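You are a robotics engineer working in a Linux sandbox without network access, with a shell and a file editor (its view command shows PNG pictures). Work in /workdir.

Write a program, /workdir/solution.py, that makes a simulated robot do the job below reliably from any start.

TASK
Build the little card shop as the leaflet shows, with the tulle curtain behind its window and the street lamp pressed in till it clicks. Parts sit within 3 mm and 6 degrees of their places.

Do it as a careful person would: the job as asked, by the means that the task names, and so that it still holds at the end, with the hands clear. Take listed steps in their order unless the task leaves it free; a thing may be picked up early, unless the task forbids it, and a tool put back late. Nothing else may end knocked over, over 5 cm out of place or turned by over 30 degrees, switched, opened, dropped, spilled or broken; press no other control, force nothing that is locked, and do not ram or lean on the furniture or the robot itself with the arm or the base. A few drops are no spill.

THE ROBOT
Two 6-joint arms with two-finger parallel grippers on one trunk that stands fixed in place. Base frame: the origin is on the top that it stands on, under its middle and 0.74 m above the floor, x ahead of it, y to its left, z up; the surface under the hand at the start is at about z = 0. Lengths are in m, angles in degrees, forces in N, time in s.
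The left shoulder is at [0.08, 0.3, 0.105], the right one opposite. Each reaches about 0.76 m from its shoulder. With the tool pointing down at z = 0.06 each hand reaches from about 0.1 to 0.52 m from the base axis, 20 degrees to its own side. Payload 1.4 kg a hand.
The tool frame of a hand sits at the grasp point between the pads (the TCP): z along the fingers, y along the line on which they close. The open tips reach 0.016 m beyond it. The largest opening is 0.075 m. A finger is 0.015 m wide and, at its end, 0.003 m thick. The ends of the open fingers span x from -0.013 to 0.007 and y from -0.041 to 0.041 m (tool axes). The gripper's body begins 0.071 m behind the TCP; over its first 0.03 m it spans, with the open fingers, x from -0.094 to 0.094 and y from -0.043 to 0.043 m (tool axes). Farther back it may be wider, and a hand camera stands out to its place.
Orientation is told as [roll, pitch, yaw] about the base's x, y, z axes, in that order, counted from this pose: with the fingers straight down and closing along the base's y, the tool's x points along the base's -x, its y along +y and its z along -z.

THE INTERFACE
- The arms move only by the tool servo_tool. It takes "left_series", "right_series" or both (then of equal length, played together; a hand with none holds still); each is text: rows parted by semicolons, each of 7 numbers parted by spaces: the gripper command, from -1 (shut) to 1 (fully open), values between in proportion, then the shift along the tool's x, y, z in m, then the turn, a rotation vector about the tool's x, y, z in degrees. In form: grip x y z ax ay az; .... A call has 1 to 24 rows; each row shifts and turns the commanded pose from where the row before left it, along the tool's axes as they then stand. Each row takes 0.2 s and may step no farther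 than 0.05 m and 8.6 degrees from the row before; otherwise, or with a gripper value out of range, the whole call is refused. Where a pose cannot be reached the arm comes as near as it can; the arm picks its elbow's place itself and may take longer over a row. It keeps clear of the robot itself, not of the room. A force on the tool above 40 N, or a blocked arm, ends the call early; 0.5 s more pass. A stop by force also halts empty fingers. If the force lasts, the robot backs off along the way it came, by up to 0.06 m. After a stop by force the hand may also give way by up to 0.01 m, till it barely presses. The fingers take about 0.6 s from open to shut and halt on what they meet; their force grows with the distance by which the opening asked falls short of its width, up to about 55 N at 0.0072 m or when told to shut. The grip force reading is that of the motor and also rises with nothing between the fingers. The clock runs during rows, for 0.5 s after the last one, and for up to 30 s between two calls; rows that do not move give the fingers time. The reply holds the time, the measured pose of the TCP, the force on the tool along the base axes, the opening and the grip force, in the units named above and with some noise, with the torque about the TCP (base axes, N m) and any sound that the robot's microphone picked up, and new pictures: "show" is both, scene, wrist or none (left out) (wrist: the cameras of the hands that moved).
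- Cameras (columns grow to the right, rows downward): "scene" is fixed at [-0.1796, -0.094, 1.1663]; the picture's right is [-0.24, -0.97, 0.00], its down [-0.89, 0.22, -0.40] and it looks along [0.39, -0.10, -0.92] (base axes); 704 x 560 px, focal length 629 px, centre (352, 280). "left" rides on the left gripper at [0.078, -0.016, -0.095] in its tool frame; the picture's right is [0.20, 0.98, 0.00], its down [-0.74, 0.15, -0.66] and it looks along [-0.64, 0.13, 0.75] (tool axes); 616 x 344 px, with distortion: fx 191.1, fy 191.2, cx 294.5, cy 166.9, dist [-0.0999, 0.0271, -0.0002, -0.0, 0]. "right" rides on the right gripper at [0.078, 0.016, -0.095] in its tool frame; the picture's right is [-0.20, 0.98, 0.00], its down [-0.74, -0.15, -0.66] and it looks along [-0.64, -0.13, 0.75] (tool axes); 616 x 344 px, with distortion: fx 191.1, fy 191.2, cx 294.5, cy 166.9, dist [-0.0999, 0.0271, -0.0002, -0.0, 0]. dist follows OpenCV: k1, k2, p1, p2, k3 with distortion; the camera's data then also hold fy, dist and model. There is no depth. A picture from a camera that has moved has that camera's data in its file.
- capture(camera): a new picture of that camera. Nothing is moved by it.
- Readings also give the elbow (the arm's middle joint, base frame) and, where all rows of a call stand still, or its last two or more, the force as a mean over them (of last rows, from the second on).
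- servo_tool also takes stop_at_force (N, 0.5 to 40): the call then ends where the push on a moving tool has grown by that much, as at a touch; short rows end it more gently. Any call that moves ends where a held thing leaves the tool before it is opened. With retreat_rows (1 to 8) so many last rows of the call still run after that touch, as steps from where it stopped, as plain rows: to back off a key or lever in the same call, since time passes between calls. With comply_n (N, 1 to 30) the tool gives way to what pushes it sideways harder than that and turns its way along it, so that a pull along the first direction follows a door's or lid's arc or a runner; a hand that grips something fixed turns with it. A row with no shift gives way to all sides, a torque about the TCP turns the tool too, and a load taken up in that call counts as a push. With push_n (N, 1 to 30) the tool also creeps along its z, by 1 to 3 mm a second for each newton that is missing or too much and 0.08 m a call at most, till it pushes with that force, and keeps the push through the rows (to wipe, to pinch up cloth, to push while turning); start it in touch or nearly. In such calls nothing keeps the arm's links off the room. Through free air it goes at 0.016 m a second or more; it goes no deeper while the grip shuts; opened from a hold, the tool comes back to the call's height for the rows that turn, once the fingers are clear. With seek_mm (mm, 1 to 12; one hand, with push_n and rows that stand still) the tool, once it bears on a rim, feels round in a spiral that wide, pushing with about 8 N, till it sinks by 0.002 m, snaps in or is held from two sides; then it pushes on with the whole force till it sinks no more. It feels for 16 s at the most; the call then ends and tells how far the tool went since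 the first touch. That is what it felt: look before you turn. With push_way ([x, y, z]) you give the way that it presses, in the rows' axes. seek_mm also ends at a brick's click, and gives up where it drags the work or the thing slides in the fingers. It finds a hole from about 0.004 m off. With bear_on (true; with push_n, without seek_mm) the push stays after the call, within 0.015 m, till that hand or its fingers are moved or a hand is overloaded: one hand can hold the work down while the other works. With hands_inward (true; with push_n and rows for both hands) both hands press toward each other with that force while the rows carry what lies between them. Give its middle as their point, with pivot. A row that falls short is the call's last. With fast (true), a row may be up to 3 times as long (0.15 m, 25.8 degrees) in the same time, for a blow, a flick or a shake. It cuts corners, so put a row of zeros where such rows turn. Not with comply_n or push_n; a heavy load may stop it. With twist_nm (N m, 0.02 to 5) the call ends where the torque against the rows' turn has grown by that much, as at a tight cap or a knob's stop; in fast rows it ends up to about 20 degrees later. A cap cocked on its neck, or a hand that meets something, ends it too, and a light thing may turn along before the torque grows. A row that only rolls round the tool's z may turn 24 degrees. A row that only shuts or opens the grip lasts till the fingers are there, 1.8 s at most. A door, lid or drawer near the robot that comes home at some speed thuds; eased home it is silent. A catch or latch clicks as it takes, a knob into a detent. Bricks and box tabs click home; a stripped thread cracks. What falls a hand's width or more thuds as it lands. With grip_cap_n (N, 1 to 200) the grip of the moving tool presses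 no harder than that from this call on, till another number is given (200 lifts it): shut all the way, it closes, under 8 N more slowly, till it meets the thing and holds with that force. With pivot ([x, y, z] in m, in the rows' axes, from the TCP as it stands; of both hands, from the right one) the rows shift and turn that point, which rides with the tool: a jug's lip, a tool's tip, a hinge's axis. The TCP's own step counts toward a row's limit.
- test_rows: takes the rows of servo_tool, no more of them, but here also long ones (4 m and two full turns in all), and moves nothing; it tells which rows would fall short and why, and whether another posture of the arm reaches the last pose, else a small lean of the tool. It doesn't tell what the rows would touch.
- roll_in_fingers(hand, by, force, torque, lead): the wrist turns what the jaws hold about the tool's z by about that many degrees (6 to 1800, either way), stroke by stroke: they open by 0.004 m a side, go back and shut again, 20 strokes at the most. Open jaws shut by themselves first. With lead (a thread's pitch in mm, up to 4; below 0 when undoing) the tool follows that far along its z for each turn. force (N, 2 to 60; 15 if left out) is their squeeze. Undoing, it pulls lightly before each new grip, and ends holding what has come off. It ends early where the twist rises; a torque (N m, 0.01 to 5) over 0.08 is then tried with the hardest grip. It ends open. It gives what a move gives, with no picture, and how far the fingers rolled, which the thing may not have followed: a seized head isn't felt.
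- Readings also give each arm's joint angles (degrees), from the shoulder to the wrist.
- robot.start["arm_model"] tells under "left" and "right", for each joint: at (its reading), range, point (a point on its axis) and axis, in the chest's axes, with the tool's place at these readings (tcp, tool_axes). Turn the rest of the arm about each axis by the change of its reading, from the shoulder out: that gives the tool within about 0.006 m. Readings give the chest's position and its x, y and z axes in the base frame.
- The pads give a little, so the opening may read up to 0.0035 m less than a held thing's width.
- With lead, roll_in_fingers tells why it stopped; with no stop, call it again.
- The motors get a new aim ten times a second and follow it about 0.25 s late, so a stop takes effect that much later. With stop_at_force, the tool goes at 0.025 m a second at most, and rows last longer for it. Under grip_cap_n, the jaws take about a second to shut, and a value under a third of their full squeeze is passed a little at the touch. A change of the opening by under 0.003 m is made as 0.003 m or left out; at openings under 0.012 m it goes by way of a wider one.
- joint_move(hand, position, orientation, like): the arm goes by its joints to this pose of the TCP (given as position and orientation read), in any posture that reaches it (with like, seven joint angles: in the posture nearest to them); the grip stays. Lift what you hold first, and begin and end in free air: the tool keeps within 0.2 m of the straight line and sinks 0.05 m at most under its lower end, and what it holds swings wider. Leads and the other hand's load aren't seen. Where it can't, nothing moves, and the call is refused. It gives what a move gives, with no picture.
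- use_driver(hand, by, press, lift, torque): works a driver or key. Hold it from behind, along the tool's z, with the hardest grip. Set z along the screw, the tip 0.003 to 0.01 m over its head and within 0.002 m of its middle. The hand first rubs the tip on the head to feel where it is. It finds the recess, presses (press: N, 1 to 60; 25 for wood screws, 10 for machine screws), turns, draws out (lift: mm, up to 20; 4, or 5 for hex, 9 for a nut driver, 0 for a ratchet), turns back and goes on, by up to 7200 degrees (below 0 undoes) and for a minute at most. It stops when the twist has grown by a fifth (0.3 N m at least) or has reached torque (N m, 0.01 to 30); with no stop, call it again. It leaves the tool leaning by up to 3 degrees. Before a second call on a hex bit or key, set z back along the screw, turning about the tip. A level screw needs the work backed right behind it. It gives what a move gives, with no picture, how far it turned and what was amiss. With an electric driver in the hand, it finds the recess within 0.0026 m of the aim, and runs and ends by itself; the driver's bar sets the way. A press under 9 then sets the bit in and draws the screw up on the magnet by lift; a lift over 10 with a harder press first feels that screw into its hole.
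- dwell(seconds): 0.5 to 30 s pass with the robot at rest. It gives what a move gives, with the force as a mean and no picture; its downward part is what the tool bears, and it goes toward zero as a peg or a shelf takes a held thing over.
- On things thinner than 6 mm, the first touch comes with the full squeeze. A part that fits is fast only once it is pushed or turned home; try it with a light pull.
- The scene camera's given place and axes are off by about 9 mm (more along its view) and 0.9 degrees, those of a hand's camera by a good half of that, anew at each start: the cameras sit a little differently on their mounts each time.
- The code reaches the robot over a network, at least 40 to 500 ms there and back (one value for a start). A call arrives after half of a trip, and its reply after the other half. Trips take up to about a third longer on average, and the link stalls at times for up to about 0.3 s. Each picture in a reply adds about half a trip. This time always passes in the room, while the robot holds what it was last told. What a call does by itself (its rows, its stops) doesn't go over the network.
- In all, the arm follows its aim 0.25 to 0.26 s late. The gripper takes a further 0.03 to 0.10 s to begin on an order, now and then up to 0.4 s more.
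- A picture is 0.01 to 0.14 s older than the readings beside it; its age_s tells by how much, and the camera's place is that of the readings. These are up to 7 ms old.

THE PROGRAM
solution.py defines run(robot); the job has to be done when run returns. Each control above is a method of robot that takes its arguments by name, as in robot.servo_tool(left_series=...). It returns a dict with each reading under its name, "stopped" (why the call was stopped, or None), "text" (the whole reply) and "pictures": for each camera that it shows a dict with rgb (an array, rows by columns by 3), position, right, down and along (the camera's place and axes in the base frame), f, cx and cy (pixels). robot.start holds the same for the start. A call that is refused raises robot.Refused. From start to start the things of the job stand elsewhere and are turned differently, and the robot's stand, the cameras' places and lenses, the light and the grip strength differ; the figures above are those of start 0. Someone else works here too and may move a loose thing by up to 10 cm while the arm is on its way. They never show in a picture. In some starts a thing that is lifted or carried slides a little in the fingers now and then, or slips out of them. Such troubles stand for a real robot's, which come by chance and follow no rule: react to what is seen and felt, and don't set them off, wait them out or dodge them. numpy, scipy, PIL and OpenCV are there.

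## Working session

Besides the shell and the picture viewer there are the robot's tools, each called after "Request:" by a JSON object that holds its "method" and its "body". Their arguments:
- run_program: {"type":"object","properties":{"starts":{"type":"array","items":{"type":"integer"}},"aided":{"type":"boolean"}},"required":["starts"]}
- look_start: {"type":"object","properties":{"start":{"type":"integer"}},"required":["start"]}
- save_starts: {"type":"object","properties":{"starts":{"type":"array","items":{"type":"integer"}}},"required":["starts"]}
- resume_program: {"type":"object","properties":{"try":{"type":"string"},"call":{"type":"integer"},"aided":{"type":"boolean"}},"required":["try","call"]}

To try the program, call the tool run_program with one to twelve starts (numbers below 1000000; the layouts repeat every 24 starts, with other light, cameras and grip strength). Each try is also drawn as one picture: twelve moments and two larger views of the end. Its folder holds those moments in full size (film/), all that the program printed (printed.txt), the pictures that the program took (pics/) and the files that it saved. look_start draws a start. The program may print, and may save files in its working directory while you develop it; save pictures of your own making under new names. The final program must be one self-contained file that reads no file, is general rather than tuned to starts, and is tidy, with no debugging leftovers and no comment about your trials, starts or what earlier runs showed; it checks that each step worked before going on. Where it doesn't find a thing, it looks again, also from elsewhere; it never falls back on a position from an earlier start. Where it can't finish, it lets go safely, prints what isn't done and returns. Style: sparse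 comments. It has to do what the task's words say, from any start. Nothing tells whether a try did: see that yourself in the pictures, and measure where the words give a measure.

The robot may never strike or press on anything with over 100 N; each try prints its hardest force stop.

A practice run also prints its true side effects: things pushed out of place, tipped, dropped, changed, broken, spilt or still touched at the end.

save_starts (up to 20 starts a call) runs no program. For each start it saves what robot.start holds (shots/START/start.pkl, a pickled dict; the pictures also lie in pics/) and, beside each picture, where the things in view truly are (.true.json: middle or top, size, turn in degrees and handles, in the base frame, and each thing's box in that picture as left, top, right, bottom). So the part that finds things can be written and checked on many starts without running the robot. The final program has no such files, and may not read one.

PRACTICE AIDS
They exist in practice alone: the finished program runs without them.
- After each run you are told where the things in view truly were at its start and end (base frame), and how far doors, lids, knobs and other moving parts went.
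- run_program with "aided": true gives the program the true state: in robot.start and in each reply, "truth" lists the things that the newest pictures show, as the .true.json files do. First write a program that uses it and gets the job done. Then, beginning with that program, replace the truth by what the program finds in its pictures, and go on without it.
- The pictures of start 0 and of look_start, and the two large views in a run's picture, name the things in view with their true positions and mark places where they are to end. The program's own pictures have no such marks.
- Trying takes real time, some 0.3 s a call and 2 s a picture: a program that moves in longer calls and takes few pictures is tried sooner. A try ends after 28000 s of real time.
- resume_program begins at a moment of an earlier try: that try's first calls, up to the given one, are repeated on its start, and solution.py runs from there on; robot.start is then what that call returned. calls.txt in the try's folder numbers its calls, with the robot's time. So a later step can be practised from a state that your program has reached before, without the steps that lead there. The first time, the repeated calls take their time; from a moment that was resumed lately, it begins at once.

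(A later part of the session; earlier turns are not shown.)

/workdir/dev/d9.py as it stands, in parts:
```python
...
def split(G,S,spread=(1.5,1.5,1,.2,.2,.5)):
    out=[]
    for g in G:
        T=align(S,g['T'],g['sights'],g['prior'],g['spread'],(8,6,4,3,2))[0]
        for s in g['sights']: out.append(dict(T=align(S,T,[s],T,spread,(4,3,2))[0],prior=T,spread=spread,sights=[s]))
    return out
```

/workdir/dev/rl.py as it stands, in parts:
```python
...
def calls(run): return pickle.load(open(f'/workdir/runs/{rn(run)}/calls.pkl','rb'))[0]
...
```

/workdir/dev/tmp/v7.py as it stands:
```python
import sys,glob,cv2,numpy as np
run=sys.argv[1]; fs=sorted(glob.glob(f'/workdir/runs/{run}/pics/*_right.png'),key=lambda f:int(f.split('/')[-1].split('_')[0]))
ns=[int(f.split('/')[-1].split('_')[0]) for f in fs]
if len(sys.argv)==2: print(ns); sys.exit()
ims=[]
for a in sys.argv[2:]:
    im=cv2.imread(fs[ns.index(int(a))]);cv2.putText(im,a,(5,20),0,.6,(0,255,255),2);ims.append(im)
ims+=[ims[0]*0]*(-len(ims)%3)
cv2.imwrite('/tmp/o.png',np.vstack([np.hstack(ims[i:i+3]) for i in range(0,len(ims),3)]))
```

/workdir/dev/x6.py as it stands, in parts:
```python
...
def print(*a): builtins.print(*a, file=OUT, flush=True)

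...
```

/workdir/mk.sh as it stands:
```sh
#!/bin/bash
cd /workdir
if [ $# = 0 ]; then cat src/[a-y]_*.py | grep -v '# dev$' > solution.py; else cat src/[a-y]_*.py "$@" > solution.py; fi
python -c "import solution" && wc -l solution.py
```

```bash
cd /workdir && python - <<'E'
import glob
run='074_start156'
fs=sorted(glob.glob(f'runs/{run}/pics/*_right.png'),key=lambda f:int(f.split('/')[-1].split('_')[0]))
ns=[int(f.split('/')[-1].split('_')[0]) for f in fs][1:]
caps=[int(l.split()[0]) for l in open(f'runs/{run}/calls.txt') if 'capture' in l]
print([(c,n) for c,n in zip(caps,ns) if 320<c<450])
E
python dev/tmp/v7.py 074_start156 450 456 458 462 489 491; ls runs/074_start156/pics | head -4; cat runs/074_start156/pics/462_right.json | head -c 700
```

```text
[(323, 364), (326, 367), (328, 369), (334, 376), (337, 379), (339, 381), (341, 383), (345, 387), (358, 401), (360, 403), (364, 407), (383, 427), (385, 429), (388, 432), (390, 434), (392, 436), (394, 438), (397, 442), (399, 444), (401, 446), (405, 450), (408, 453), (411, 456), (413, 458), (417, 462), (443, 489), (445, 491), (449, 496)]
000_left.json
000_left.png
000_right.json
000_right.png
{"position": [0.3659, -0.4591, 0.1814], "right": [-0.9925, 0.1196, -0.0228], "down": [0.094, 0.8717, 0.481], "along": [0.0774, 0.4753, -0.8764], "f": 191.1, "cx": 294.5, "cy": 166.9, "fy": 191.2, "dist": [-0.0999, 0.0271, -0.0002, -0.0, 0], "model": "radial", "age_s": 0.036}
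```

```bash
cd /workdir && python dev/tmp/v7.py 074_start156 376 379 383 387 401 403 407 450 462; cat dev/fin.py
```

```text
"""offline views and a builder from a final-style run's pictures"""
from off import *
import json
def pics(run):
    out={}
    for f in glob.glob(f'/workdir/runs/{run}/pics/*_right.png'):
        out[int(f.split('/')[-1].split('_')[0])]=f
    return dict(sorted(out.items()))
def view(f,gap,model):
    p=json.load(open(f[:-3]+'json'));p['rgb']=cv2.imread(f)[...,::-1];return View(p,gap,model)
def calibrated(run,first=1,last=20):
    P=pics(run);b=Builder(Fake());V=[view(f,10,b.arm.model) for f in list(P.values())[first:last]]
    fl=b.floors(V);m,e=calibrate(b.arm.model,fl);b.arm.model=m;b.margin=14
    for v in V: v.place(m)
    b.plinth.put(level(fl[-1].camera@fl[-1].board[0],0));b.by={t.name:t for t in b.parts}
    return b,P,V,e
```

View /tmp/o.png

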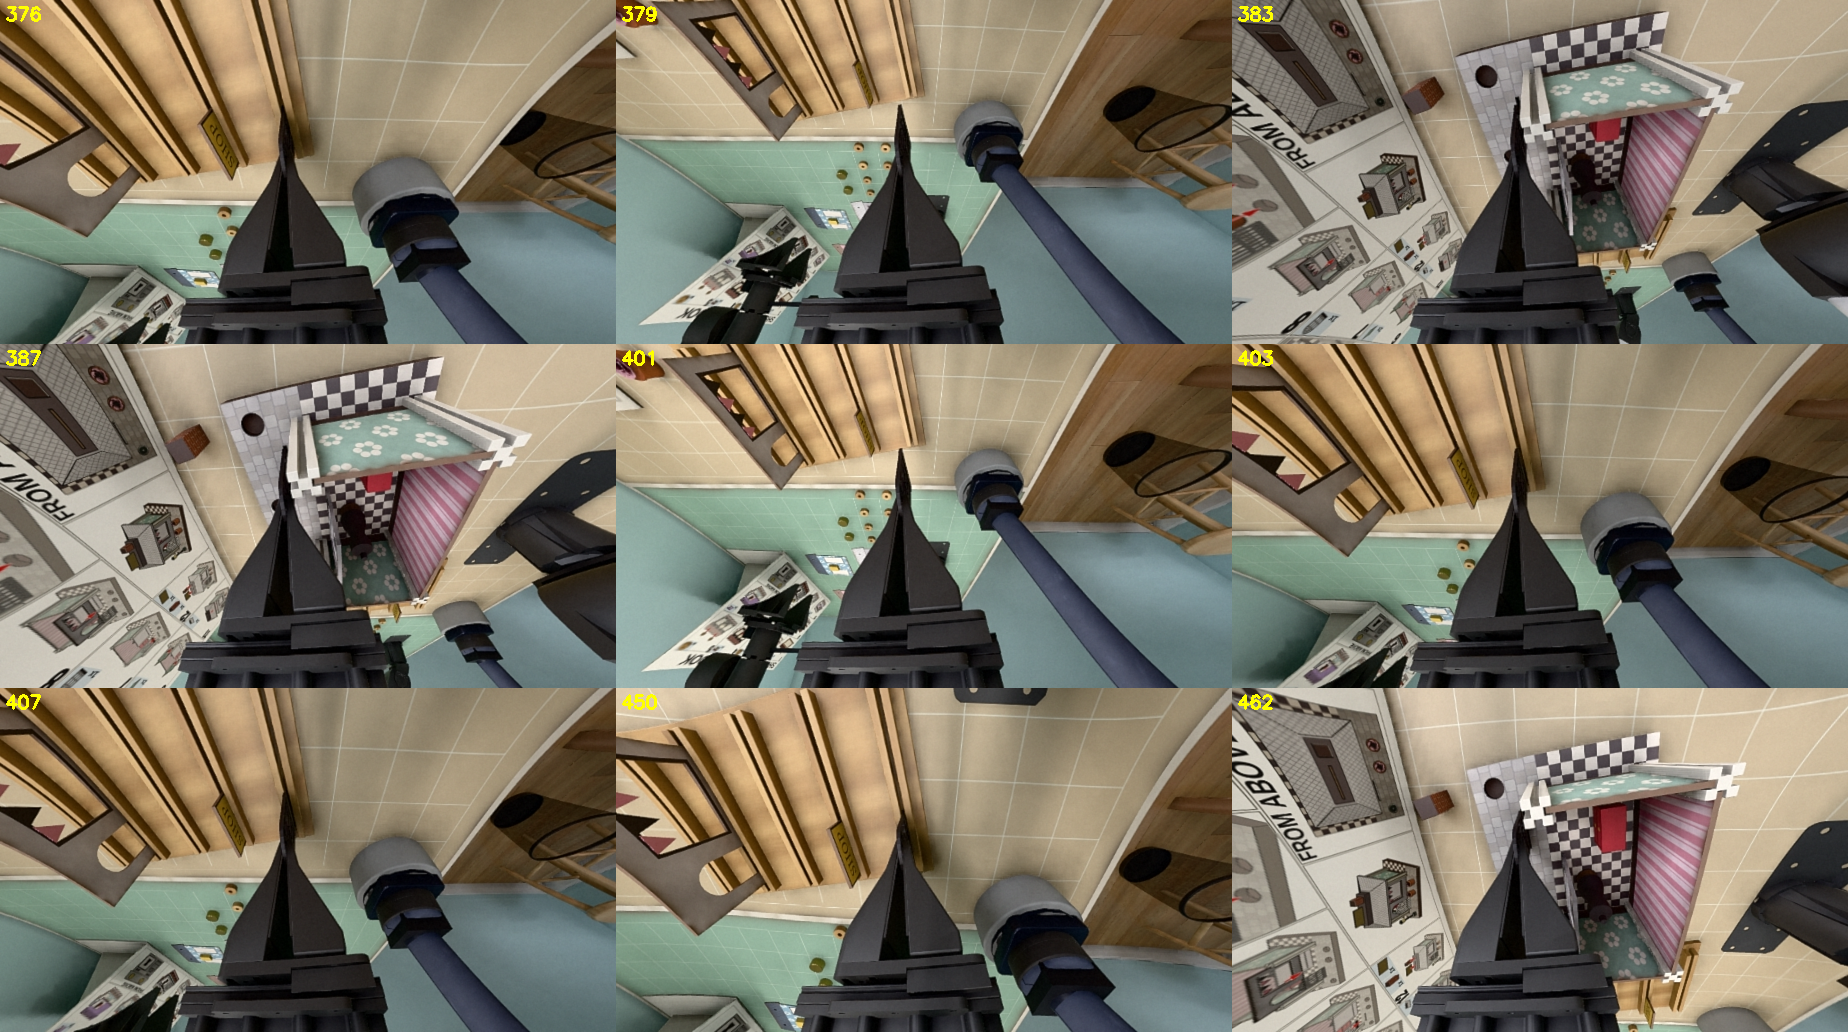

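Request:
{"method": "run_program", "body": {"starts": [164,165,167,168,169,170,171,172]}}

```text
start 164: the program ran to its end; ended at 1334 s after 826 calls; force stops 0; side effects: none; picture: runs/075_start164/film.png
truly, at the start (base frame, m): shop plinth middle [0.258, -0.311, 0.051], turned 70.0 degrees; striped rear wall middle [0.435, -0.075, 0.048], turned -90.0 degrees; short side wall middle [0.267, -0.115, 0.048], turned -90.0 degrees; short side wall middle [0.323, -0.035, 0.048], turned -90.0 degrees; shop front wall middle [0.379, -0.075, 0.048], turned -90.0 degrees; tulle curtain middle [0.211, -0.115, 0.045], turned -90.0 degrees; arched gate middle [0.21, -0.025, 0.04], turned -90.0 degrees; little dress form middle [0.205, -0.467, 0.035], turned 144.0 degrees; little shop counter middle [0.143, -0.487, 0.017], turned -103.0 degrees; little rose pot middle [0.428, -0.275, 0.016], turned 162.0 degrees; little rose pot middle [0.265, -0.654, 0.016], turned -98.0 degrees; lattice roof middle [0.386, -0.553, 0.023], turned -101.0 degrees; roof sign middle [0.266, -0.03, 0.024], turned -90.0 degrees; brick chimney middle [0.11, -0.573, 0.017], turned 64.0 degrees; little street lamp middle [0.245, -0.536, 0.038], turned 80.0 degrees; blue house page middle [0.37, 0.345, 0.005], turned -92.0 degrees
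truly, at the end (base frame, m): shop plinth middle [0.257, -0.31, 0.051], turned 70.0 degrees; striped rear wall middle [0.199, -0.289, 0.058], turned -110.0 degrees; shop front wall middle [0.278, -0.318, 0.058], turned 70.0 degrees; tulle curtain middle [0.274, -0.289, 0.047], turned -111.0 degrees; arched gate middle [0.28, -0.359, 0.042], turned -109.0 degrees; little rose pot middle [0.327, -0.287, 0.024], turned -114.0 degrees; little rose pot middle [0.314, -0.324, 0.024], turned -133.0 degrees; lattice roof middle [0.238, -0.303, 0.118], turned 69.0 degrees; roof sign middle [0.232, -0.317, 0.149], turned -112.0 degrees; brick chimney middle [0.251, -0.27, 0.148], turned 68.0 degrees; little street lamp middle [0.286, -0.406, 0.046], turned 77.0 degrees; blue house page middle [0.37, 0.345, 0.005], turned -92.0 degrees; brass thumb nut middle [0.27, 0.18, 0.006], turned 90.0 degrees; card shop leaflet middle [0.591, -0.32, 0.133], turned -90.0 degrees; shop-front cover middle [0.218, 0.3, 0.006], turned -88.0 degrees; wooden spacer bead middle [0.218, 0.19, 0.005], turned 90.0 degrees
Trouble with the chimney: the chimney is not where it was.
The shop is built.

start 165: the program ran to its end; ended at 1844 s after 925 calls; force stops 0; side effects: none; picture: runs/075_start165/film.png
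truly, at the start (base frame, m): shop plinth middle [0.324, -0.297, 0.051], turned -29.0 degrees; striped rear wall middle [0.435, -0.075, 0.048], turned -90.0 degrees; short side wall middle [0.267, -0.115, 0.048], turned -90.0 degrees; short side wall middle [0.323, -0.035, 0.048], turned -90.0 degrees; shop front wall middle [0.379, -0.075, 0.048], turned -90.0 degrees; tulle curtain middle [0.211, -0.115, 0.045], turned -90.0 degrees; arched gate middle [0.21, -0.025, 0.04], turned -90.0 degrees; little dress form middle [0.13, -0.427, 0.035], turned 17.0 degrees; little shop counter middle [0.19, -0.549, 0.017], turned 100.0 degrees; little rose pot middle [0.138, -0.532, 0.016], turned -159.0 degrees; little rose pot middle [0.188, -0.624, 0.016], turned 58.0 degrees; lattice roof middle [0.391, -0.582, 0.023], turned -106.0 degrees; roof sign middle [0.266, -0.03, 0.024], turned -90.0 degrees; brick chimney middle [0.243, -0.496, 0.017], turned 43.0 degrees; little street lamp middle [0.181, -0.496, 0.038], turned 113.0 degrees; blue house page middle [0.37, 0.345, 0.005], turned -92.0 degrees
truly, at the end (base frame, m): shop plinth middle [0.324, -0.296, 0.051], turned -29.0 degrees; striped rear wall middle [0.355, -0.242, 0.058], turned 151.0 degrees; short side wall middle [0.271, -0.244, 0.058], turned -119.0 degrees; shop front wall middle [0.312, -0.315, 0.058], turned -29.0 degrees; tulle curtain middle [0.343, -0.316, 0.047], turned 150.0 degrees; arched gate middle [0.272, -0.312, 0.042], turned 152.0 degrees; little dress form middle [0.353, -0.297, 0.043], turned 121.0 degrees; little rose pot middle [0.3, -0.35, 0.024], turned -98.0 degrees; little rose pot middle [0.335, -0.369, 0.024], turned -75.0 degrees; lattice roof middle [0.334, -0.279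, 0.118], turned -28.0 degrees; roof sign middle [0.32, -0.272, 0.149], turned 152.0 degrees; brick chimney middle [0.365, -0.296, 0.148], turned 62.0 degrees; little street lamp middle [0.225, -0.309, 0.046], turned 119.0 degrees; blue house page middle [0.37, 0.345, 0.005], turned -92.0 degrees; brass thumb nut middle [0.27, 0.18, 0.006], turned 90.0 degrees; shop-front cover middle [0.218, 0.3, 0.006], turned -88.0 degrees
The curtain does not stand right; it is taken again.
Trouble with the roof: the roof is not where it was.
The shop is built.

start 167: the program ran to its end; ended at 1178 s after 782 calls; force stops 0; side effects: none; picture: runs/075_start167/film.png
truly, at the start (base frame, m): shop plinth middle [0.155, -0.528, 0.051], turned -172.0 degrees; striped rear wall middle [0.388, -0.267, 0.048], turned -87.0 degrees; short side wall middle [0.222, -0.314, 0.048], turned -87.0 degrees; short side wall middle [0.274, -0.232, 0.048], turned -87.0 degrees; shop front wall middle [0.332, -0.269, 0.048], turned -87.0 degrees; tulle curtain middle [0.166, -0.317, 0.045], turned -87.0 degrees; arched gate middle [0.16, -0.227, 0.04], turned -87.0 degrees; little dress form middle [0.053, -0.827, 0.035], turned 86.0 degrees; little shop counter middle [0.199, -0.827, 0.017], turned 60.0 degrees; little rose pot middle [0.363, -0.438, 0.016], turned 54.0 degrees; little rose pot middle [0.087, -0.754, 0.016], turned -105.0 degrees; lattice roof middle [0.38, -0.658, 0.023], turned -65.0 degrees; roof sign middle [0.216, -0.23, 0.024], turned -87.0 degrees; brick chimney middle [0.213, -0.75, 0.017], turned -115.0 degrees; little street lamp middle [0.26, -0.851, 0.038], turned 119.0 degrees; pink house page middle [0.37, 0.415, 0.005], turned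 -88.0 degrees
truly, at the end (base frame, m): shop plinth middle [0.156, -0.528, 0.051], turned -173.0 degrees; short side wall middle [0.087, -0.557, 0.058], turned -83.0 degrees; short side wall middle [0.23, -0.539, 0.058], turned 97.0 degrees; shop front wall middle [0.153, -0.506, 0.058], turned -173.0 degrees; tulle curtain middle [0.13, -0.523, 0.047], turned 6.0 degrees; arched gate middle [0.189, -0.485, 0.042], turned 8.0 degrees; little dress form middle [0.132, -0.545, 0.043], turned 5.0 degrees; little shop counter middle [0.193, -0.557, 0.025], turned -173.0 degrees; little rose pot middle [0.104, -0.476, 0.024], turned 136.0 degrees; little rose pot middle [0.142, -0.471, 0.024], turned -53.0 degrees; lattice roof middle [0.159, -0.548, 0.118], turned -174.0 degrees; roof sign middle [0.174, -0.546, 0.149], turned -175.0 degrees; brick chimney middle [0.124, -0.551, 0.148], turned -84.0 degrees; little street lamp middle [0.228, -0.458, 0.046], turned -40.0 degrees; pink house page middle [0.37, 0.415, 0.005], turned -88.0 degrees; scrapbook leaflet middle [0.579, 0.28, 0.133], turned -90.0 degrees
Trouble with the lamp: the plinth is not where it was.
The shop is built.

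start 168: the program ran to its end; ended at 1303 s after 816 calls; force stops 0; side effects: none; picture: runs/075_start168/film.png
truly, at the start (base frame, m): shop plinth middle [0.283, -0.46, 0.051], turned 77.0 degrees; striped rear wall middle [0.426, -0.176, 0.048], turned -84.0 degrees; short side wall middle [0.263, -0.232, 0.048], turned -84.0 degrees; short side wall middle [0.31, -0.147, 0.048], turned -84.0 degrees; shop front wall middle [0.37, -0.181, 0.048], turned -84.0 degrees; tulle curtain middle [0.207, -0.238, 0.045], turned -84.0 degrees; arched gate middle [0.197, -0.149, 0.04], turned -84.0 degrees; little dress form middle [0.214, -0.752, 0.035], turned -139.0 degrees; little shop counter middle [0.105, -0.516, 0.017], turned 70.0 degrees; little rose pot middle [0.427, -0.527, 0.016], turned -77.0 degrees; little rose pot middle [0.248, -0.633, 0.016], turned -7.0 degrees; lattice roof middle [0.383, -0.73, 0.023], turned 74.0 degrees; roof sign middle [0.253, -0.148, 0.024], turned -84.0 degrees; brick chimney middle [0.087, -0.613, 0.017], turned 20.0 degrees; little street lamp middle [0.149, -0.628, 0.038], turned 76.0 degrees; blue house page middle [0.37, 0.245, 0.005], turned -92.0 degrees
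truly, at the end (base frame, m): shop plinth middle [0.282, -0.459, 0.051], turned 76.0 degrees; striped rear wall middle [0.223, -0.445, 0.058], turned 76.0 degrees; short side wall middle [0.281, -0.385, 0.058], turned 166.0 degrees; short side wall middle [0.246, -0.524, 0.058], turned 166.0 degrees; shop front wall middle [0.304, -0.464, 0.058], turned 76.0 degrees; tulle curtain middle [0.296, -0.436, 0.047], turned -103.0 degrees; arched gate middle [0.311, -0.505, 0.042], turned -105.0 degrees; little rose pot middle [0.34, -0.467, 0.024], turned -150.0 degrees; little rose pot middle [0.35, -0.429, 0.024], turned -50.0 degrees; lattice roof middle [0.263, -0.455, 0.118], turned 77.0 degrees; roof sign middle [0.259, -0.471, 0.149], turned 78.0 degrees; brick chimney middle [0.27, -0.421, 0.148], turned 76.0 degrees; little street lamp middle [0.322, -0.551, 0.046], turned 117.0 degrees; blue house page middle [0.37, 0.245, 0.005], turned -92.0 degrees; scrapbook leaflet middle [0.579, 0.38, 0.133], turned -90.0 degrees; card shop leaflet middle [0.579, -0.388, 0.133], turned -89.0 degrees
The curtain does not stand right; it is taken again.
Trouble with the lamp: it did not click.
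The shop is built.

start 169: the program ran to its end; ended at 1190 s after 838 calls; force stops 0; side effects: none; picture: runs/075_start169/film.png
truly, at the start (base frame, m): shop plinth middle [0.328, -0.378, 0.051], turned -7.0 degrees; striped rear wall middle [0.435, -0.175, 0.048], turned -90.0 degrees; short side wall middle [0.267, -0.215, 0.048], turned -90.0 degrees; short side wall middle [0.323, -0.135, 0.048], turned -90.0 degrees; shop front wall middle [0.379, -0.175, 0.048], turned -90.0 degrees; tulle curtain middle [0.211, -0.215, 0.045], turned -90.0 degrees; arched gate middle [0.21, -0.125, 0.04], turned -90.0 degrees; little dress form middle [0.085, -0.629, 0.035], turned -158.0 degrees; little shop counter middle [0.104, -0.511, 0.017], turned 31.0 degrees; little rose pot middle [0.164, -0.466, 0.016], turned -161.0 degrees; little rose pot middle [0.152, -0.688, 0.016], turned 151.0 degrees; lattice roof middle [0.307, -0.584, 0.023], turned -94.0 degrees; roof sign middle [0.266, -0.13, 0.024], turned -90.0 degrees; brick chimney middle [0.372, -0.759, 0.017], turned -132.0 degrees; little street lamp middle [0.235, -0.758, 0.038], turned 58.0 degrees; blue house page middle [0.37, 0.245, 0.005], turned -92.0 degrees
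truly, at the end (base frame, m): shop plinth middle [0.328, -0.378, 0.051], turned -7.0 degrees; short side wall middle [0.259, -0.35, 0.058], turned 83.0 degrees; shop front wall middle [0.325, -0.4, 0.058], turned -7.0 degrees; tulle curtain middle [0.353, -0.389, 0.047], turned 173.0 degrees; arched gate middle [0.286, -0.412, 0.042], turned 174.0 degrees; little rose pot middle [0.328, -0.436, 0.024], turned -123.0 degrees; little rose pot middle [0.367, -0.44, 0.024], turned 55.0 degrees; lattice roof middle [0.331, -0.358, 0.118], turned -8.0 degrees; roof sign middle [0.315, -0.356, 0.149], turned 171.0 degrees; brick chimney middle [0.366, -0.362, 0.148], turned -98.0 degrees; little street lamp middle [0.242, -0.428, 0.046], turned -64.0 degrees; blue house page middle [0.37, 0.245, 0.005], turned -92.0 degrees; scrapbook leaflet middle [0.579, 0.38, 0.133], turned -90.0 degrees; back cover middle [0.23, 0.38, 0.035], turned -90.0 degrees; shop-front cover middle [0.218, 0.2, 0.006], turned -88.0 degrees; pink house page middle [0.37, 0.515, 0.005], turned -88.0 degrees
The curtain does not stand right; it is taken again.
The curtain does not stand right; it is taken again.
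The curtain does not stand right; it is taken again.
The curtain does not stand right; it is taken again.
The shop is built.

start 170: the program ran to its end; ended at 1392 s after 960 calls; force stops 0; side effects: none; picture: runs/075_start170/film.png
truly, at the start (base frame, m): shop plinth middle [0.256, -0.348, 0.051], turned -97.0 degrees; striped rear wall middle [0.438, -0.128, 0.048], turned -90.0 degrees; short side wall middle [0.27, -0.168, 0.048], turned -90.0 degrees; short side wall middle [0.326, -0.088, 0.048], turned -90.0 degrees; shop front wall middle [0.382, -0.128, 0.048], turned -90.0 degrees; tulle curtain middle [0.214, -0.168, 0.045], turned -90.0 degrees; arched gate middle [0.212, -0.078, 0.04], turned -90.0 degrees; little shop counter middle [0.402, -0.458, 0.017], turned 118.0 degrees; little rose pot middle [0.44, -0.37, 0.016], turned 174.0 degrees; little rose pot middle [0.073, -0.577, 0.016], turned 152.0 degrees; lattice roof middle [0.381, -0.652, 0.023], turned -106.0 degrees; roof sign middle [0.268, -0.083, 0.024], turned -90.0 degrees; brick chimney middle [0.233, -0.552, 0.017], turned 106.0 degrees; little street lamp middle [0.277, -0.646, 0.038], turned 87.0 degrees; blue house page middle [0.37, 0.295, 0.005], turned -92.0 degrees; card shop leaflet middle [0.581, -0.356, 0.133], turned -87.0 degrees
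truly, at the end (base frame, m): shop plinth middle [0.256, -0.348, 0.051], turned -98.0 degrees; short side wall middle [0.266, -0.422, 0.058], turned 172.0 degrees; shop front wall middle [0.233, -0.344, 0.058], turned -98.0 degrees; arched gate middle [0.222, -0.305, 0.042], turned 84.0 degrees; little rose pot middle [0.192, -0.386, 0.024], turned 122.0 degrees; little rose pot middle [0.197, -0.346, 0.024], turned 9.0 degrees; lattice roof middle [0.276, -0.35, 0.118], turned -99.0 degrees; roof sign middle [0.278, -0.335, 0.149], turned 80.0 degrees; brick chimney middle [0.27, -0.384, 0.148], turned 81.0 degrees; little street lamp middle [0.207, -0.261, 0.046], turned -9.0 degrees; blue house page middle [0.37, 0.295, 0.005], turned -92.0 degrees; shop-front cover middle [0.218, 0.25, 0.006], turned -88.0 degrees; scrapbook leaflet middle [0.579, 0.43, 0.133], turned -90.0 degrees; brass thumb nut middle [0.27, 0.13, 0.006], turned 90.0 degrees; back cover middle [0.23, 0.43, 0.035], turned -90.0 degrees; wooden spacer bead middle [0.218, 0.14, 0.005], turned 90.0 degrees
The curtain does not stand right; it is taken again.
The curtain does not stand right; it is taken again.
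The curtain does not stand right; it is taken again.
The curtain does not stand right; it is taken again.
The shop is built.

start 171: the program ran to its end; ended at 1221 s after 678 calls; force stops 0; side effects: none; picture: runs/075_start171/film.png
truly, at the start (base frame, m): shop plinth middle [0.2, -0.493, 0.051], turned 176.0 degrees; striped rear wall middle [0.435, -0.275, 0.048], turned -90.0 degrees; short side wall middle [0.267, -0.315, 0.048], turned -90.0 degrees; short side wall middle [0.323, -0.235, 0.048], turned -90.0 degrees; shop front wall middle [0.379, -0.275, 0.048], turned -90.0 degrees; tulle curtain middle [0.211, -0.315, 0.045], turned -90.0 degrees; arched gate middle [0.21, -0.225, 0.04], turned -90.0 degrees; little dress form middle [0.224, -0.716, 0.035], turned 14.0 degrees; little shop counter middle [0.321, -0.671, 0.017], turned -24.0 degrees; little rose pot middle [0.424, -0.438, 0.016], turned -68.0 degrees; little rose pot middle [0.432, -0.492, 0.016], turned -14.0 degrees; lattice roof middle [0.401, -0.835, 0.023], turned 90.0 degrees; roof sign middle [0.266, -0.23, 0.024], turned -90.0 degrees; brick chimney middle [0.096, -0.761, 0.017], turned 21.0 degrees; little street lamp middle [0.302, -0.727, 0.038], turned 119.0 degrees; slotted panel stand middle [0.322, -0.275, 0.009], turned -90.0 degrees
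truly, at the end (base frame, m): shop plinth middle [0.199, -0.493, 0.051], turned 176.0 degrees; striped rear wall middle [0.195, -0.555, 0.058], turned 176.0 degrees; short side wall middle [0.126, -0.508, 0.058], turned -94.0 degrees; short side wall middle [0.27, -0.519, 0.058], turned 86.0 degrees; shop front wall middle [0.202, -0.472, 0.058], turned 176.0 degrees; tulle curtain middle [0.174, -0.483, 0.047], turned -5.0 degrees; arched gate middle [0.241, -0.457, 0.042], turned 177.0 degrees; little dress form middle [0.173, -0.505, 0.043], turned -170.0 degrees; little shop counter middle [0.231, -0.529, 0.025], turned -4.0 degrees; little rose pot middle [0.198, -0.435, 0.024], turned -73.0 degrees; little rose pot middle [0.158, -0.432, 0.024], turned 177.0 degrees; lattice roof middle [0.199, -0.513, 0.118], turned 175.0 degrees; roof sign middle [0.215, -0.515, 0.149], turned -6.0 degrees; brick chimney middle [0.163, -0.51, 0.148], turned -5.0 degrees; little street lamp middle [0.284, -0.44, 0.046], turned 102.0 degrees; pink house page middle [0.37, 0.415, 0.005], turned -88.0 degrees
The shop is built.

start 172: the program ran to its end; ended at 1377 s after 1390 calls; force stops 0; side effects: none; picture: runs/075_start172/film.png
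truly, at the start (base frame, m): shop plinth middle [0.337, -0.335, 0.051], turned 175.0 degrees; striped rear wall middle [0.41, -0.138, 0.048], turned -95.0 degrees; short side wall middle [0.239, -0.164, 0.048], turned -95.0 degrees; short side wall middle [0.301, -0.089, 0.048], turned -95.0 degrees; shop front wall middle [0.354, -0.133, 0.048], turned -95.0 degrees; tulle curtain middle [0.183, -0.159, 0.045], turned -95.0 degrees; arched gate middle [0.189, -0.069, 0.04], turned -95.0 degrees; little dress form middle [0.095, -0.414, 0.035], turned 62.0 degrees; little shop counter middle [0.26, -0.564, 0.017], turned -137.0 degrees; little rose pot middle [0.145, -0.435, 0.016], turned -12.0 degrees; little rose pot middle [0.057, -0.574, 0.016], turned -46.0 degrees; lattice roof middle [0.374, -0.565, 0.023], turned 82.0 degrees; roof sign middle [0.245, -0.079, 0.024], turned -95.0 degrees; brick chimney middle [0.195, -0.534, 0.017], turned 122.0 degrees; little street lamp middle [0.194, -0.576, 0.038], turned 107.0 degrees; blue house page middle [0.37, 0.295, 0.005], turned -92.0 degrees
truly, at the end (base frame, m): shop plinth middle [0.337, -0.335, 0.051], turned 174.0 degrees; striped rear wall middle [0.331, -0.397, 0.058], turned 174.0 degrees; short side wall middle [0.263, -0.349, 0.058], turned 85.0 degrees; shop front wall middle [0.338, -0.313, 0.058], turned 174.0 degrees; tulle curtain middle [0.312, -0.325, 0.047], turned 174.0 degrees; arched gate middle [0.378, -0.3, 0.042], turned 176.0 degrees; little rose pot middle [0.296, -0.274, 0.024], turned 118.0 degrees; little rose pot middle [0.337, -0.277, 0.024], turned -142.0 degrees; lattice roof middle [0.335, -0.355, 0.118], turned 173.0 degrees; roof sign middle [0.35, -0.357, 0.149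], turned 172.0 degrees; brick chimney middle [0.3, -0.352, 0.148], turned 174.0 degrees; little street lamp middle [0.422, -0.283, 0.046], turned -93.0 degrees; blue house page middle [0.37, 0.295, 0.005], turned -92.0 degrees; shop-front cover middle [0.218, 0.25, 0.006], turned -88.0 degrees; scrapbook leaflet middle [0.579, 0.43, 0.133], turned -90.0 degrees; brass thumb nut middle [0.27, 0.13, 0.006], turned 90.0 degrees
Trouble with the roof: the roof is not where it was.
The shop is built.
```

```bash
cd /workdir && python dev/chk.py <<'E'
truly, at the end (base frame, m): shop plinth middle [0.257, -0.31, 0.051], turned 70.0 degrees; striped rear wall middle [0.199, -0.289, 0.058], turned -110.0 degrees; shop front wall middle [0.278, -0.318, 0.058], turned 70.0 degrees; tulle curtain middle [0.274, -0.289, 0.047], turned -111.0 degrees; arched gate middle [0.28, -0.359, 0.042], turned -109.0 degrees; little rose pot middle [0.327, -0.287, 0.024], turned -114.0 degrees; little rose pot middle [0.314, -0.324, 0.024], turned -133.0 degrees; lattice roof middle [0.238, -0.303, 0.118], turned 69.0 degrees; roof sign middle [0.232, -0.317, 0.149], turned -112.0 degrees; brick chimney middle [0.251, -0.27, 0.148], turned 68.0 degrees; little street lamp middle [0.286, -0.406, 0.046], turned 77.0 degrees
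truly, at the end (base frame, m): shop plinth middle [0.324, -0.296, 0.051], turned -29.0 degrees; striped rear wall middle [0.355, -0.242, 0.058], turned 151.0 degrees; short side wall middle [0.271, -0.244, 0.058], turned -119.0 degrees; shop front wall middle [0.312, -0.315, 0.058], turned -29.0 degrees; tulle curtain middle [0.343, -0.316, 0.047], turned 150.0 degrees; arched gate middle [0.272, -0.312, 0.042], turned 152.0 degrees; little dress form middle [0.353, -0.297, 0.043], turned 121.0 degrees; little rose pot middle [0.3, -0.35, 0.024], turned -98.0 degrees; little rose pot middle [0.335, -0.369, 0.024], turned -75.0 degrees; lattice roof middle [0.334, -0.279, 0.118], turned -28.0 degrees; roof sign middle [0.32, -0.272, 0.149], turned 152.0 degrees; brick chimney middle [0.365, -0.296, 0.148], turned 62.0 degrees; little street lamp middle [0.225, -0.309, 0.046], turned 119.0 degrees
truly, at the end (base frame, m): shop plinth middle [0.156, -0.528, 0.051], turned -173.0 degrees; short side wall middle [0.087, -0.557, 0.058], turned -83.0 degrees; short side wall middle [0.23, -0.539, 0.058], turned 97.0 degrees; shop front wall middle [0.153, -0.506, 0.058], turned -173.0 degrees; tulle curtain middle [0.13, -0.523, 0.047], turned 6.0 degrees; arched gate middle [0.189, -0.485, 0.042], turned 8.0 degrees; little dress form middle [0.132, -0.545, 0.043], turned 5.0 degrees; little shop counter middle [0.193, -0.557, 0.025], turned -173.0 degrees; little rose pot middle [0.104, -0.476, 0.024], turned 136.0 degrees; little rose pot middle [0.142, -0.471, 0.024], turned -53.0 degrees; lattice roof middle [0.159, -0.548, 0.118], turned -174.0 degrees; roof sign middle [0.174, -0.546, 0.149], turned -175.0 degrees; brick chimney middle [0.124, -0.551, 0.148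], turned -84.0 degrees; little street lamp middle [0.228, -0.458, 0.046], turned -40.0 degrees
truly, at the end (base frame, m): shop plinth middle [0.282, -0.459, 0.051], turned 76.0 degrees; striped rear wall middle [0.223, -0.445, 0.058], turned 76.0 degrees; short side wall middle [0.281, -0.385, 0.058], turned 166.0 degrees; short side wall middle [0.246, -0.524, 0.058], turned 166.0 degrees; shop front wall middle [0.304, -0.464, 0.058], turned 76.0 degrees; tulle curtain middle [0.296, -0.436, 0.047], turned -103.0 degrees; arched gate middle [0.311, -0.505, 0.042], turned -105.0 degrees; little rose pot middle [0.34, -0.467, 0.024], turned -150.0 degrees; little rose pot middle [0.35, -0.429, 0.024], turned -50.0 degrees; lattice roof middle [0.263, -0.455, 0.118], turned 77.0 degrees; roof sign middle [0.259, -0.471, 0.149], turned 78.0 degrees; brick chimney middle [0.27, -0.421, 0.148], turned 76.0 degrees; little street lamp middle [0.322, -0.551, 0.046], turned 117.0 degrees
truly, at the end (base frame, m): shop plinth middle [0.328, -0.378, 0.051], turned -7.0 degrees; short side wall middle [0.259, -0.35, 0.058], turned 83.0 degrees; shop front wall middle [0.325, -0.4, 0.058], turned -7.0 degrees; tulle curtain middle [0.353, -0.389, 0.047], turned 173.0 degrees; arched gate middle [0.286, -0.412, 0.042], turned 174.0 degrees; little rose pot middle [0.328, -0.436, 0.024], turned -123.0 degrees; little rose pot middle [0.367, -0.44, 0.024], turned 55.0 degrees; lattice roof middle [0.331, -0.358, 0.118], turned -8.0 degrees; roof sign middle [0.315, -0.356, 0.149], turned 171.0 degrees; brick chimney middle [0.366, -0.362, 0.148], turned -98.0 degrees; little street lamp middle [0.242, -0.428, 0.046], turned -64.0 degrees
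truly, at the end (base frame, m): shop plinth middle [0.256, -0.348, 0.051], turned -98.0 degrees; short side wall middle [0.266, -0.422, 0.058], turned 172.0 degrees; shop front wall middle [0.233, -0.344, 0.058], turned -98.0 degrees; arched gate middle [0.222, -0.305, 0.042], turned 84.0 degrees; little rose pot middle [0.192, -0.386, 0.024], turned 122.0 degrees; little rose pot middle [0.197, -0.346, 0.024], turned 9.0 degrees; lattice roof middle [0.276, -0.35, 0.118], turned -99.0 degrees; roof sign middle [0.278, -0.335, 0.149], turned 80.0 degrees; brick chimney middle [0.27, -0.384, 0.148], turned 81.0 degrees; little street lamp middle [0.207, -0.261, 0.046], turned -9.0 degrees
truly, at the end (base frame, m): shop plinth middle [0.199, -0.493, 0.051], turned 176.0 degrees; striped rear wall middle [0.195, -0.555, 0.058], turned 176.0 degrees; short side wall middle [0.126, -0.508, 0.058], turned -94.0 degrees; short side wall middle [0.27, -0.519, 0.058], turned 86.0 degrees; shop front wall middle [0.202, -0.472, 0.058], turned 176.0 degrees; tulle curtain middle [0.174, -0.483, 0.047], turned -5.0 degrees; arched gate middle [0.241, -0.457, 0.042], turned 177.0 degrees; little dress form middle [0.173, -0.505, 0.043], turned -170.0 degrees; little shop counter middle [0.231, -0.529, 0.025], turned -4.0 degrees; little rose pot middle [0.198, -0.435, 0.024], turned -73.0 degrees; little rose pot middle [0.158, -0.432, 0.024], turned 177.0 degrees; lattice roof middle [0.199, -0.513, 0.118], turned 175.0 degrees; roof sign middle [0.215, -0.515, 0.149], turned -6.0 degrees; brick chimney middle [0.163, -0.51, 0.148], turned -5.0 degrees; little street lamp middle [0.284, -0.44, 0.046], turned 102.0 degrees
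truly, at the end (base frame, m): shop plinth middle [0.337, -0.335, 0.051], turned 174.0 degrees; striped rear wall middle [0.331, -0.397, 0.058], turned 174.0 degrees; short side wall middle [0.263, -0.349, 0.058], turned 85.0 degrees; shop front wall middle [0.338, -0.313, 0.058], turned 174.0 degrees; tulle curtain middle [0.312, -0.325, 0.047], turned 174.0 degrees; arched gate middle [0.378, -0.3, 0.042], turned 176.0 degrees; little rose pot middle [0.296, -0.274, 0.024], turned 118.0 degrees; little rose pot middle [0.337, -0.277, 0.024], turned -142.0 degrees; lattice roof middle [0.335, -0.355, 0.118], turned 173.0 degrees; roof sign middle [0.35, -0.357, 0.149], turned 172.0 degrees; brick chimney middle [0.3, -0.352, 0.148], turned 174.0 degrees; little street lamp middle [0.422, -0.283, 0.046], turned -93.0 degrees
E
cat dev/x18.py; ./mk.sh dev/hook.py dev/x18.py
```

```text
truly, at listed 10 max mm 1.4 (sign) max deg 2 max dz 0 missing ['side wall', 'dress form', 'shop counter']
truly, at listed 12 max mm 1.4 (wall) max deg 1 max dz 0 missing ['side wall', 'shop counter']
truly, at listed 13 max mm 1.2 (chimney) max deg 2 max dz 0 missing ['rear wall']
truly, at listed 12 max mm 1.5 (wall) max deg 2 max dz 0 missing ['dress form', 'shop counter']
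truly, at listed 10 max mm 1.2 (pot) max deg 2 max dz 0 missing ['rear wall', 'side wall', 'dress form', 'shop counter']
truly, at listed 9 max mm 1.7 (chimney) max deg 2 max dz 0 missing ['rear wall', 'side wall', 'tulle curtain', 'dress form', 'shop counter']
truly, at listed 14 max mm 1.7 (wall) max deg 2 max dz 0 missing []
truly, at listed 11 max mm 2.0 (pot) max deg 2 max dz 0 missing ['side wall', 'dress form', 'shop counter']


def run(robot):
    b = Builder(robot); B[0] = b
    note_truth(robot.start); b.arm.look()
    r = robot.capture(camera='scene'); note_truth(r)
    b.plinth.put(level(TRUTH['shop plinth'][0][0], 0))
    for p in b.parts:
        p.base, p.local = p.home.host, p.home.local
    b.margin = 30
    seen = {}
    def collect():
        P = TRUTH['shop plinth'][0][0]
        for p in b.parts:
            want = inv(b.plinth.pose) @ p.home.pose; want[2, 3] -= 2.5 * (p.home.host is not b.plinth)
            t = true_in_plinth(p.name, want)
            if len(t) and np.linalg.norm((t[0] - vector(want)[[0, 1, 2, 5]])[:2]) < 30:
                e = t[0] - vector(want)[[0, 1, 2, 5]]; m = 360 / p.turns
                seen[p.name] = (np.linalg.norm(e[:3]), 0 if p.round else abs((e[3] + m / 2) % m - m / 2), t[1])
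    collect()
    b.arm.set_aim()
    for target in [(0, -26, 60), (-38, -26, 50), (26, -26, 60), (0, 20, 150), (0, 20, 150), (-80, 20, 60), (80, 20, 60), (0, 70, 60)]:
        if len(seen) == len(b.parts): break
        q = b.viewpoints(apply(b.plinth.pose, [target])[0], 200, 420, 30)
        for stop in spread_out(q, 3) if len(q) else ():
            try:
                b.tour([stop]); collect()
            except Trouble as e:
                print('trouble', e)
    print('seen', len(seen), 'unseen', [p.name for p in b.parts if p.name not in seen])
    print(' | '.join('%s %.1f/%.0f/%s' % (n, *v) for n, v in seen.items()))
2295 solution.py
```

Request:
{"method": "resume_program", "body": {"try": "075_start170", "call": 960, "aided": true}}

```text
start 170: the program crashed; ended at 1404 s after 5 calls; force stops 0; side effects: none; picture: runs/076_start170/film.png
truly, at the start (base frame, m): shop plinth middle [0.256, -0.348, 0.051], turned -97.0 degrees; striped rear wall middle [0.438, -0.128, 0.048], turned -90.0 degrees; short side wall middle [0.27, -0.168, 0.048], turned -90.0 degrees; short side wall middle [0.326, -0.088, 0.048], turned -90.0 degrees; shop front wall middle [0.382, -0.128, 0.048], turned -90.0 degrees; tulle curtain middle [0.214, -0.168, 0.045], turned -90.0 degrees; arched gate middle [0.212, -0.078, 0.04], turned -90.0 degrees; little shop counter middle [0.402, -0.458, 0.017], turned 118.0 degrees; little rose pot middle [0.44, -0.37, 0.016], turned 174.0 degrees; little rose pot middle [0.073, -0.577, 0.016], turned 152.0 degrees; lattice roof middle [0.381, -0.652, 0.023], turned -106.0 degrees; roof sign middle [0.268, -0.083, 0.024], turned -90.0 degrees; brick chimney middle [0.233, -0.552, 0.017], turned 106.0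 degrees; little street lamp middle [0.277, -0.646, 0.038], turned 87.0 degrees; blue house page middle [0.37, 0.295, 0.005], turned -92.0 degrees; card shop leaflet middle [0.581, -0.356, 0.133], turned -87.0 degrees
truly, at the end (base frame, m): shop plinth middle [0.256, -0.348, 0.051], turned -98.0 degrees; short side wall middle [0.266, -0.422, 0.058], turned 172.0 degrees; short side wall middle [0.285, -0.278, 0.058], turned 172.0 degrees; shop front wall middle [0.233, -0.344, 0.058], turned -98.0 degrees; tulle curtain middle [0.244, -0.372, 0.047], turned 82.0 degrees; arched gate middle [0.222, -0.305, 0.042], turned 84.0 degrees; little dress form middle [0.266, -0.375, 0.043], turned 68.0 degrees; little rose pot middle [0.192, -0.386, 0.024], turned 122.0 degrees; little rose pot middle [0.197, -0.346, 0.024], turned 9.0 degrees; lattice roof middle [0.276, -0.35, 0.118], turned -99.0 degrees; roof sign middle [0.278, -0.335, 0.149], turned 80.0 degrees; brick chimney middle [0.27, -0.384, 0.148], turned 81.0 degrees; little street lamp middle [0.207, -0.261, 0.046], turned -9.0 degrees; blue house page middle [0.37, 0.295, 0.005], turned -92.0 degrees; shop-front cover middle [0.218, 0.25, 0.006], turned -88.0 degrees; scrapbook leaflet middle [0.579, 0.43, 0.133], turned -90.0 degrees
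Traceback (most recent call last):
  File "solution.py", line 2291, in run
    b.tour([stop]); collect()
    ~~~~~~^^^^^^^^
  File "solution.py", line 1352, in tour
    self.travel(stops.pop(np.abs(stops - self.arm.q).max(1).argmin()))
    ~~~~~~~~~~~^^^^^^^^^^^^^^^^^^^^^^^^^^^^^^^^^^^^^^^^^^^^^^^^^^^^^^^
  File "solution.py", line 1311, in travel
    self.arm.go(self.space().route(self.arm.q, q, self.ceiling()))
    ~~~~~~~~~~~^^^^^^^^^^^^^^^^^^^^^^^^^^^^^^^^^^^^^^^^^^^^^^^^^^^
  File "solution.py", line 1023, in go
    if self.send(path - self.sag + LAG * np.clip(steps / .12, -1, 1), **options) and free:
       ~~~~~~~~~^^^^^^^^^^^^^^^^^^^^^^^^^^^^^^^^^^^^^^^^^^^^^^^^^^^^^^^^^^^^^^^^
  File "solution.py", line 2237, in _send2
    r = _send(self, path, **o); CALLS[-1].update(aim=self.aim.copy(), q=self.q.copy(), sag=self.sag.copy())
                                ~~~~~^^^^
IndexError: list index out of range
```

Request:
{"method": "resume_program", "body": {"try": "074_start162", "call": 775, "aided": true}}

```text
start 162: the program ran to its end; ended at 1192 s after 3 calls; force stops 0; side effects: none; picture: runs/077_start162/film.png
truly, at the start (base frame, m): shop plinth middle [0.285, -0.32, 0.051], turned -90.0 degrees; striped rear wall middle [0.407, -0.09, 0.048], turned -90.0 degrees; short side wall middle [0.239, -0.129, 0.048], turned -90.0 degrees; short side wall middle [0.296, -0.049, 0.048], turned -90.0 degrees; shop front wall middle [0.351, -0.089, 0.048], turned -90.0 degrees; tulle curtain middle [0.183, -0.129, 0.045], turned -90.0 degrees; arched gate middle [0.182, -0.039, 0.04], turned -90.0 degrees; little dress form middle [0.415, -0.226, 0.035], turned -60.0 degrees; little shop counter middle [0.134, -0.439,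 0.017], turned 119.0 degrees; little rose pot middle [0.102, -0.519, 0.016], turned 14.0 degrees; little rose pot middle [0.394, -0.332, 0.016], turned 5.0 degrees; lattice roof middle [0.371, -0.538, 0.023], turned -103.0 degrees; roof sign middle [0.238, -0.044, 0.024], turned -90.0 degrees; brick chimney middle [0.2, -0.638, 0.017], turned -88.0 degrees; little street lamp middle [0.204, -0.559, 0.038], turned 82.0 degrees; blue house page middle [0.37, 0.345, 0.005], turned -92.0 degrees
truly, at the end (base frame, m): shop plinth middle [0.284, -0.32, 0.051], turned -90.0 degrees; striped rear wall middle [0.347, -0.319, 0.058], turned 90.0 degrees; shop front wall middle [0.262, -0.319, 0.058], turned -90.0 degrees; arched gate middle [0.245, -0.282, 0.042], turned 91.0 degrees; little rose pot middle [0.226, -0.326, 0.024], turned 59.0 degrees; little rose pot middle [0.226, -0.365, 0.024], turned -161.0 degrees; lattice roof middle [0.304, -0.319, 0.118], turned -91.0 degrees; roof sign middle [0.305, -0.303, 0.149], turned -92.0 degrees; brick chimney middle [0.303, -0.354, 0.148], turned -1.0 degrees; little street lamp middle [0.224, -0.24, 0.046], turned -4.0 degrees; blue house page middle [0.37, 0.345, 0.005], turned -92.0 degrees; brass thumb nut middle [0.27, 0.18, 0.006], turned 90.0 degrees; shop-front cover middle [0.218, 0.3, 0.006], turned -88.0 degrees; wooden spacer bead middle [0.218, 0.19, 0.005], turned 90.0 degrees; brass thumb nut middle [0.27, 0.124, 0.006], turned 90.0 degrees; scrapbook leaflet middle [0.579, 0.48, 0.133], turned -90.0 degrees
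seen 14 unseen []
counter 1.0/0/0 | dress form 0.0/0/0 | curtain 1.0/1/0 | rear wall 1.4/0/0 | left wall 1.0/0/0 | right wall 0.0/0/0 | gate 0.0/1/0 | front wall 1.0/0/0 | left pot 0.0/0/0 | right pot 1.0/0/0 | lamp 0.0/0/0 | roof 1.0/1/0 | chimney 1.5/1/0 | sign 1.5/2/0
```

Request:
{"method": "resume_program", "body": {"try": "074_start163", "call": 694, "aided": true}}

```text
start 163: the program crashed; ended at 1163 s after 4 calls; force stops 0; side effects: none; picture: runs/078_start163/film.png
truly, at the start (base frame, m): shop plinth middle [0.258, -0.393, 0.051], turned -95.0 degrees; striped rear wall middle [0.437, -0.178, 0.048], turned -90.0 degrees; short side wall middle [0.269, -0.219, 0.048], turned -90.0 degrees; short side wall middle [0.324, -0.139, 0.048], turned -90.0 degrees; shop front wall middle [0.381, -0.179, 0.048], turned -90.0 degrees; tulle curtain middle [0.213, -0.22, 0.045], turned -90.0 degrees; arched gate middle [0.211, -0.13, 0.04], turned -90.0 degrees; little dress form middle [0.351, -0.535, 0.035], turned -87.0 degrees; little shop counter middle [0.08, -0.637, 0.017], turned 1.0 degrees; little rose pot middle [0.075, -0.446, 0.016], turned 72.0 degrees; little rose pot middle [0.22, -0.594, 0.016], turned 44.0 degrees; lattice roof middle [0.378, -0.708, 0.023], turned -112.0 degrees; roof sign middle [0.267, -0.134, 0.024], turned -90.0 degrees; brick chimney middle [0.398, -0.527, 0.017], turned -108.0 degrees; little street lamp middle [0.248, -0.757, 0.038], turned 56.0 degrees; blue house page middle [0.37, 0.245, 0.005], turned -92.0 degrees
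truly, at the end (base frame, m): shop plinth middle [0.258, -0.393, 0.051], turned -95.0 degrees; short side wall middle [0.284, -0.323, 0.058], turned 175.0 degrees; shop front wall middle [0.236, -0.391, 0.058], turned -95.0 degrees; tulle curtain middle [0.248, -0.418, 0.047], turned 84.0 degrees; little rose pot middle [0.196, -0.434, 0.024], turned 8.0 degrees; little rose pot middle [0.2, -0.394, 0.024], turned -141.0 degrees; lattice roof middle [0.278, -0.395, 0.118], turned -96.0 degrees; roof sign middle [0.279, -0.38, 0.149], turned 84.0 degrees; brick chimney middle [0.275, -0.43, 0.148], turned -6.0 degrees; little street lamp middle [0.205, -0.308, 0.046], turned 126.0 degrees; blue house page middle [0.37, 0.245, 0.005], turned -92.0 degrees; scrapbook leaflet middle [0.579, 0.38, 0.133], turned -90.0 degrees; back cover middle [0.23, 0.38, 0.035], turned -90.0 degrees; slotted panel stand middle [0.323, -0.179, 0.009], turned -90.0 degrees; shop-front cover middle [0.218, 0.2, 0.006], turned -88.0 degrees; pink house page middle [0.37, 0.515, 0.005], turned -88.0 degrees
Traceback (most recent call last):
  File "solution.py", line 2291, in run
    b.tour([stop]); collect()
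    ~~~~~~^^^^^^^^
  File "solution.py", line 1352, in tour
    self.travel(stops.pop(np.abs(stops - self.arm.q).max(1).argmin()))
    ~~~~~~~~~~~^^^^^^^^^^^^^^^^^^^^^^^^^^^^^^^^^^^^^^^^^^^^^^^^^^^^^^^
  File "solution.py", line 1310, in travel
    self.rise()
    ~~~~~~~~~^^
  File "solution.py", line 1305, in rise
    self.arm.go(path[1:])
    ~~~~~~~~~~~^^^^^^^^^^
  File "solution.py", line 1023, in go
    if self.send(path - self.sag + LAG * np.clip(steps / .12, -1, 1), **options) and free:
       ~~~~~~~~~^^^^^^^^^^^^^^^^^^^^^^^^^^^^^^^^^^^^^^^^^^^^^^^^^^^^^^^^^^^^^^^^
  File "solution.py", line 2237, in _send2
    r = _send(self, path, **o); CALLS[-1].update(aim=self.aim.copy(), q=self.q.copy(), sag=self.sag.copy())
                                ~~~~~^^^^
IndexError: list index out of range
```

```bash
cd /workdir && sed -i 's/b = Builder(robot); B\[0\] = b/b = Builder(Spy(robot)); B[0] = b/' dev/x18.py && ./mk.sh dev/hook.py dev/x18.py
```

```text
2295 solution.py
```

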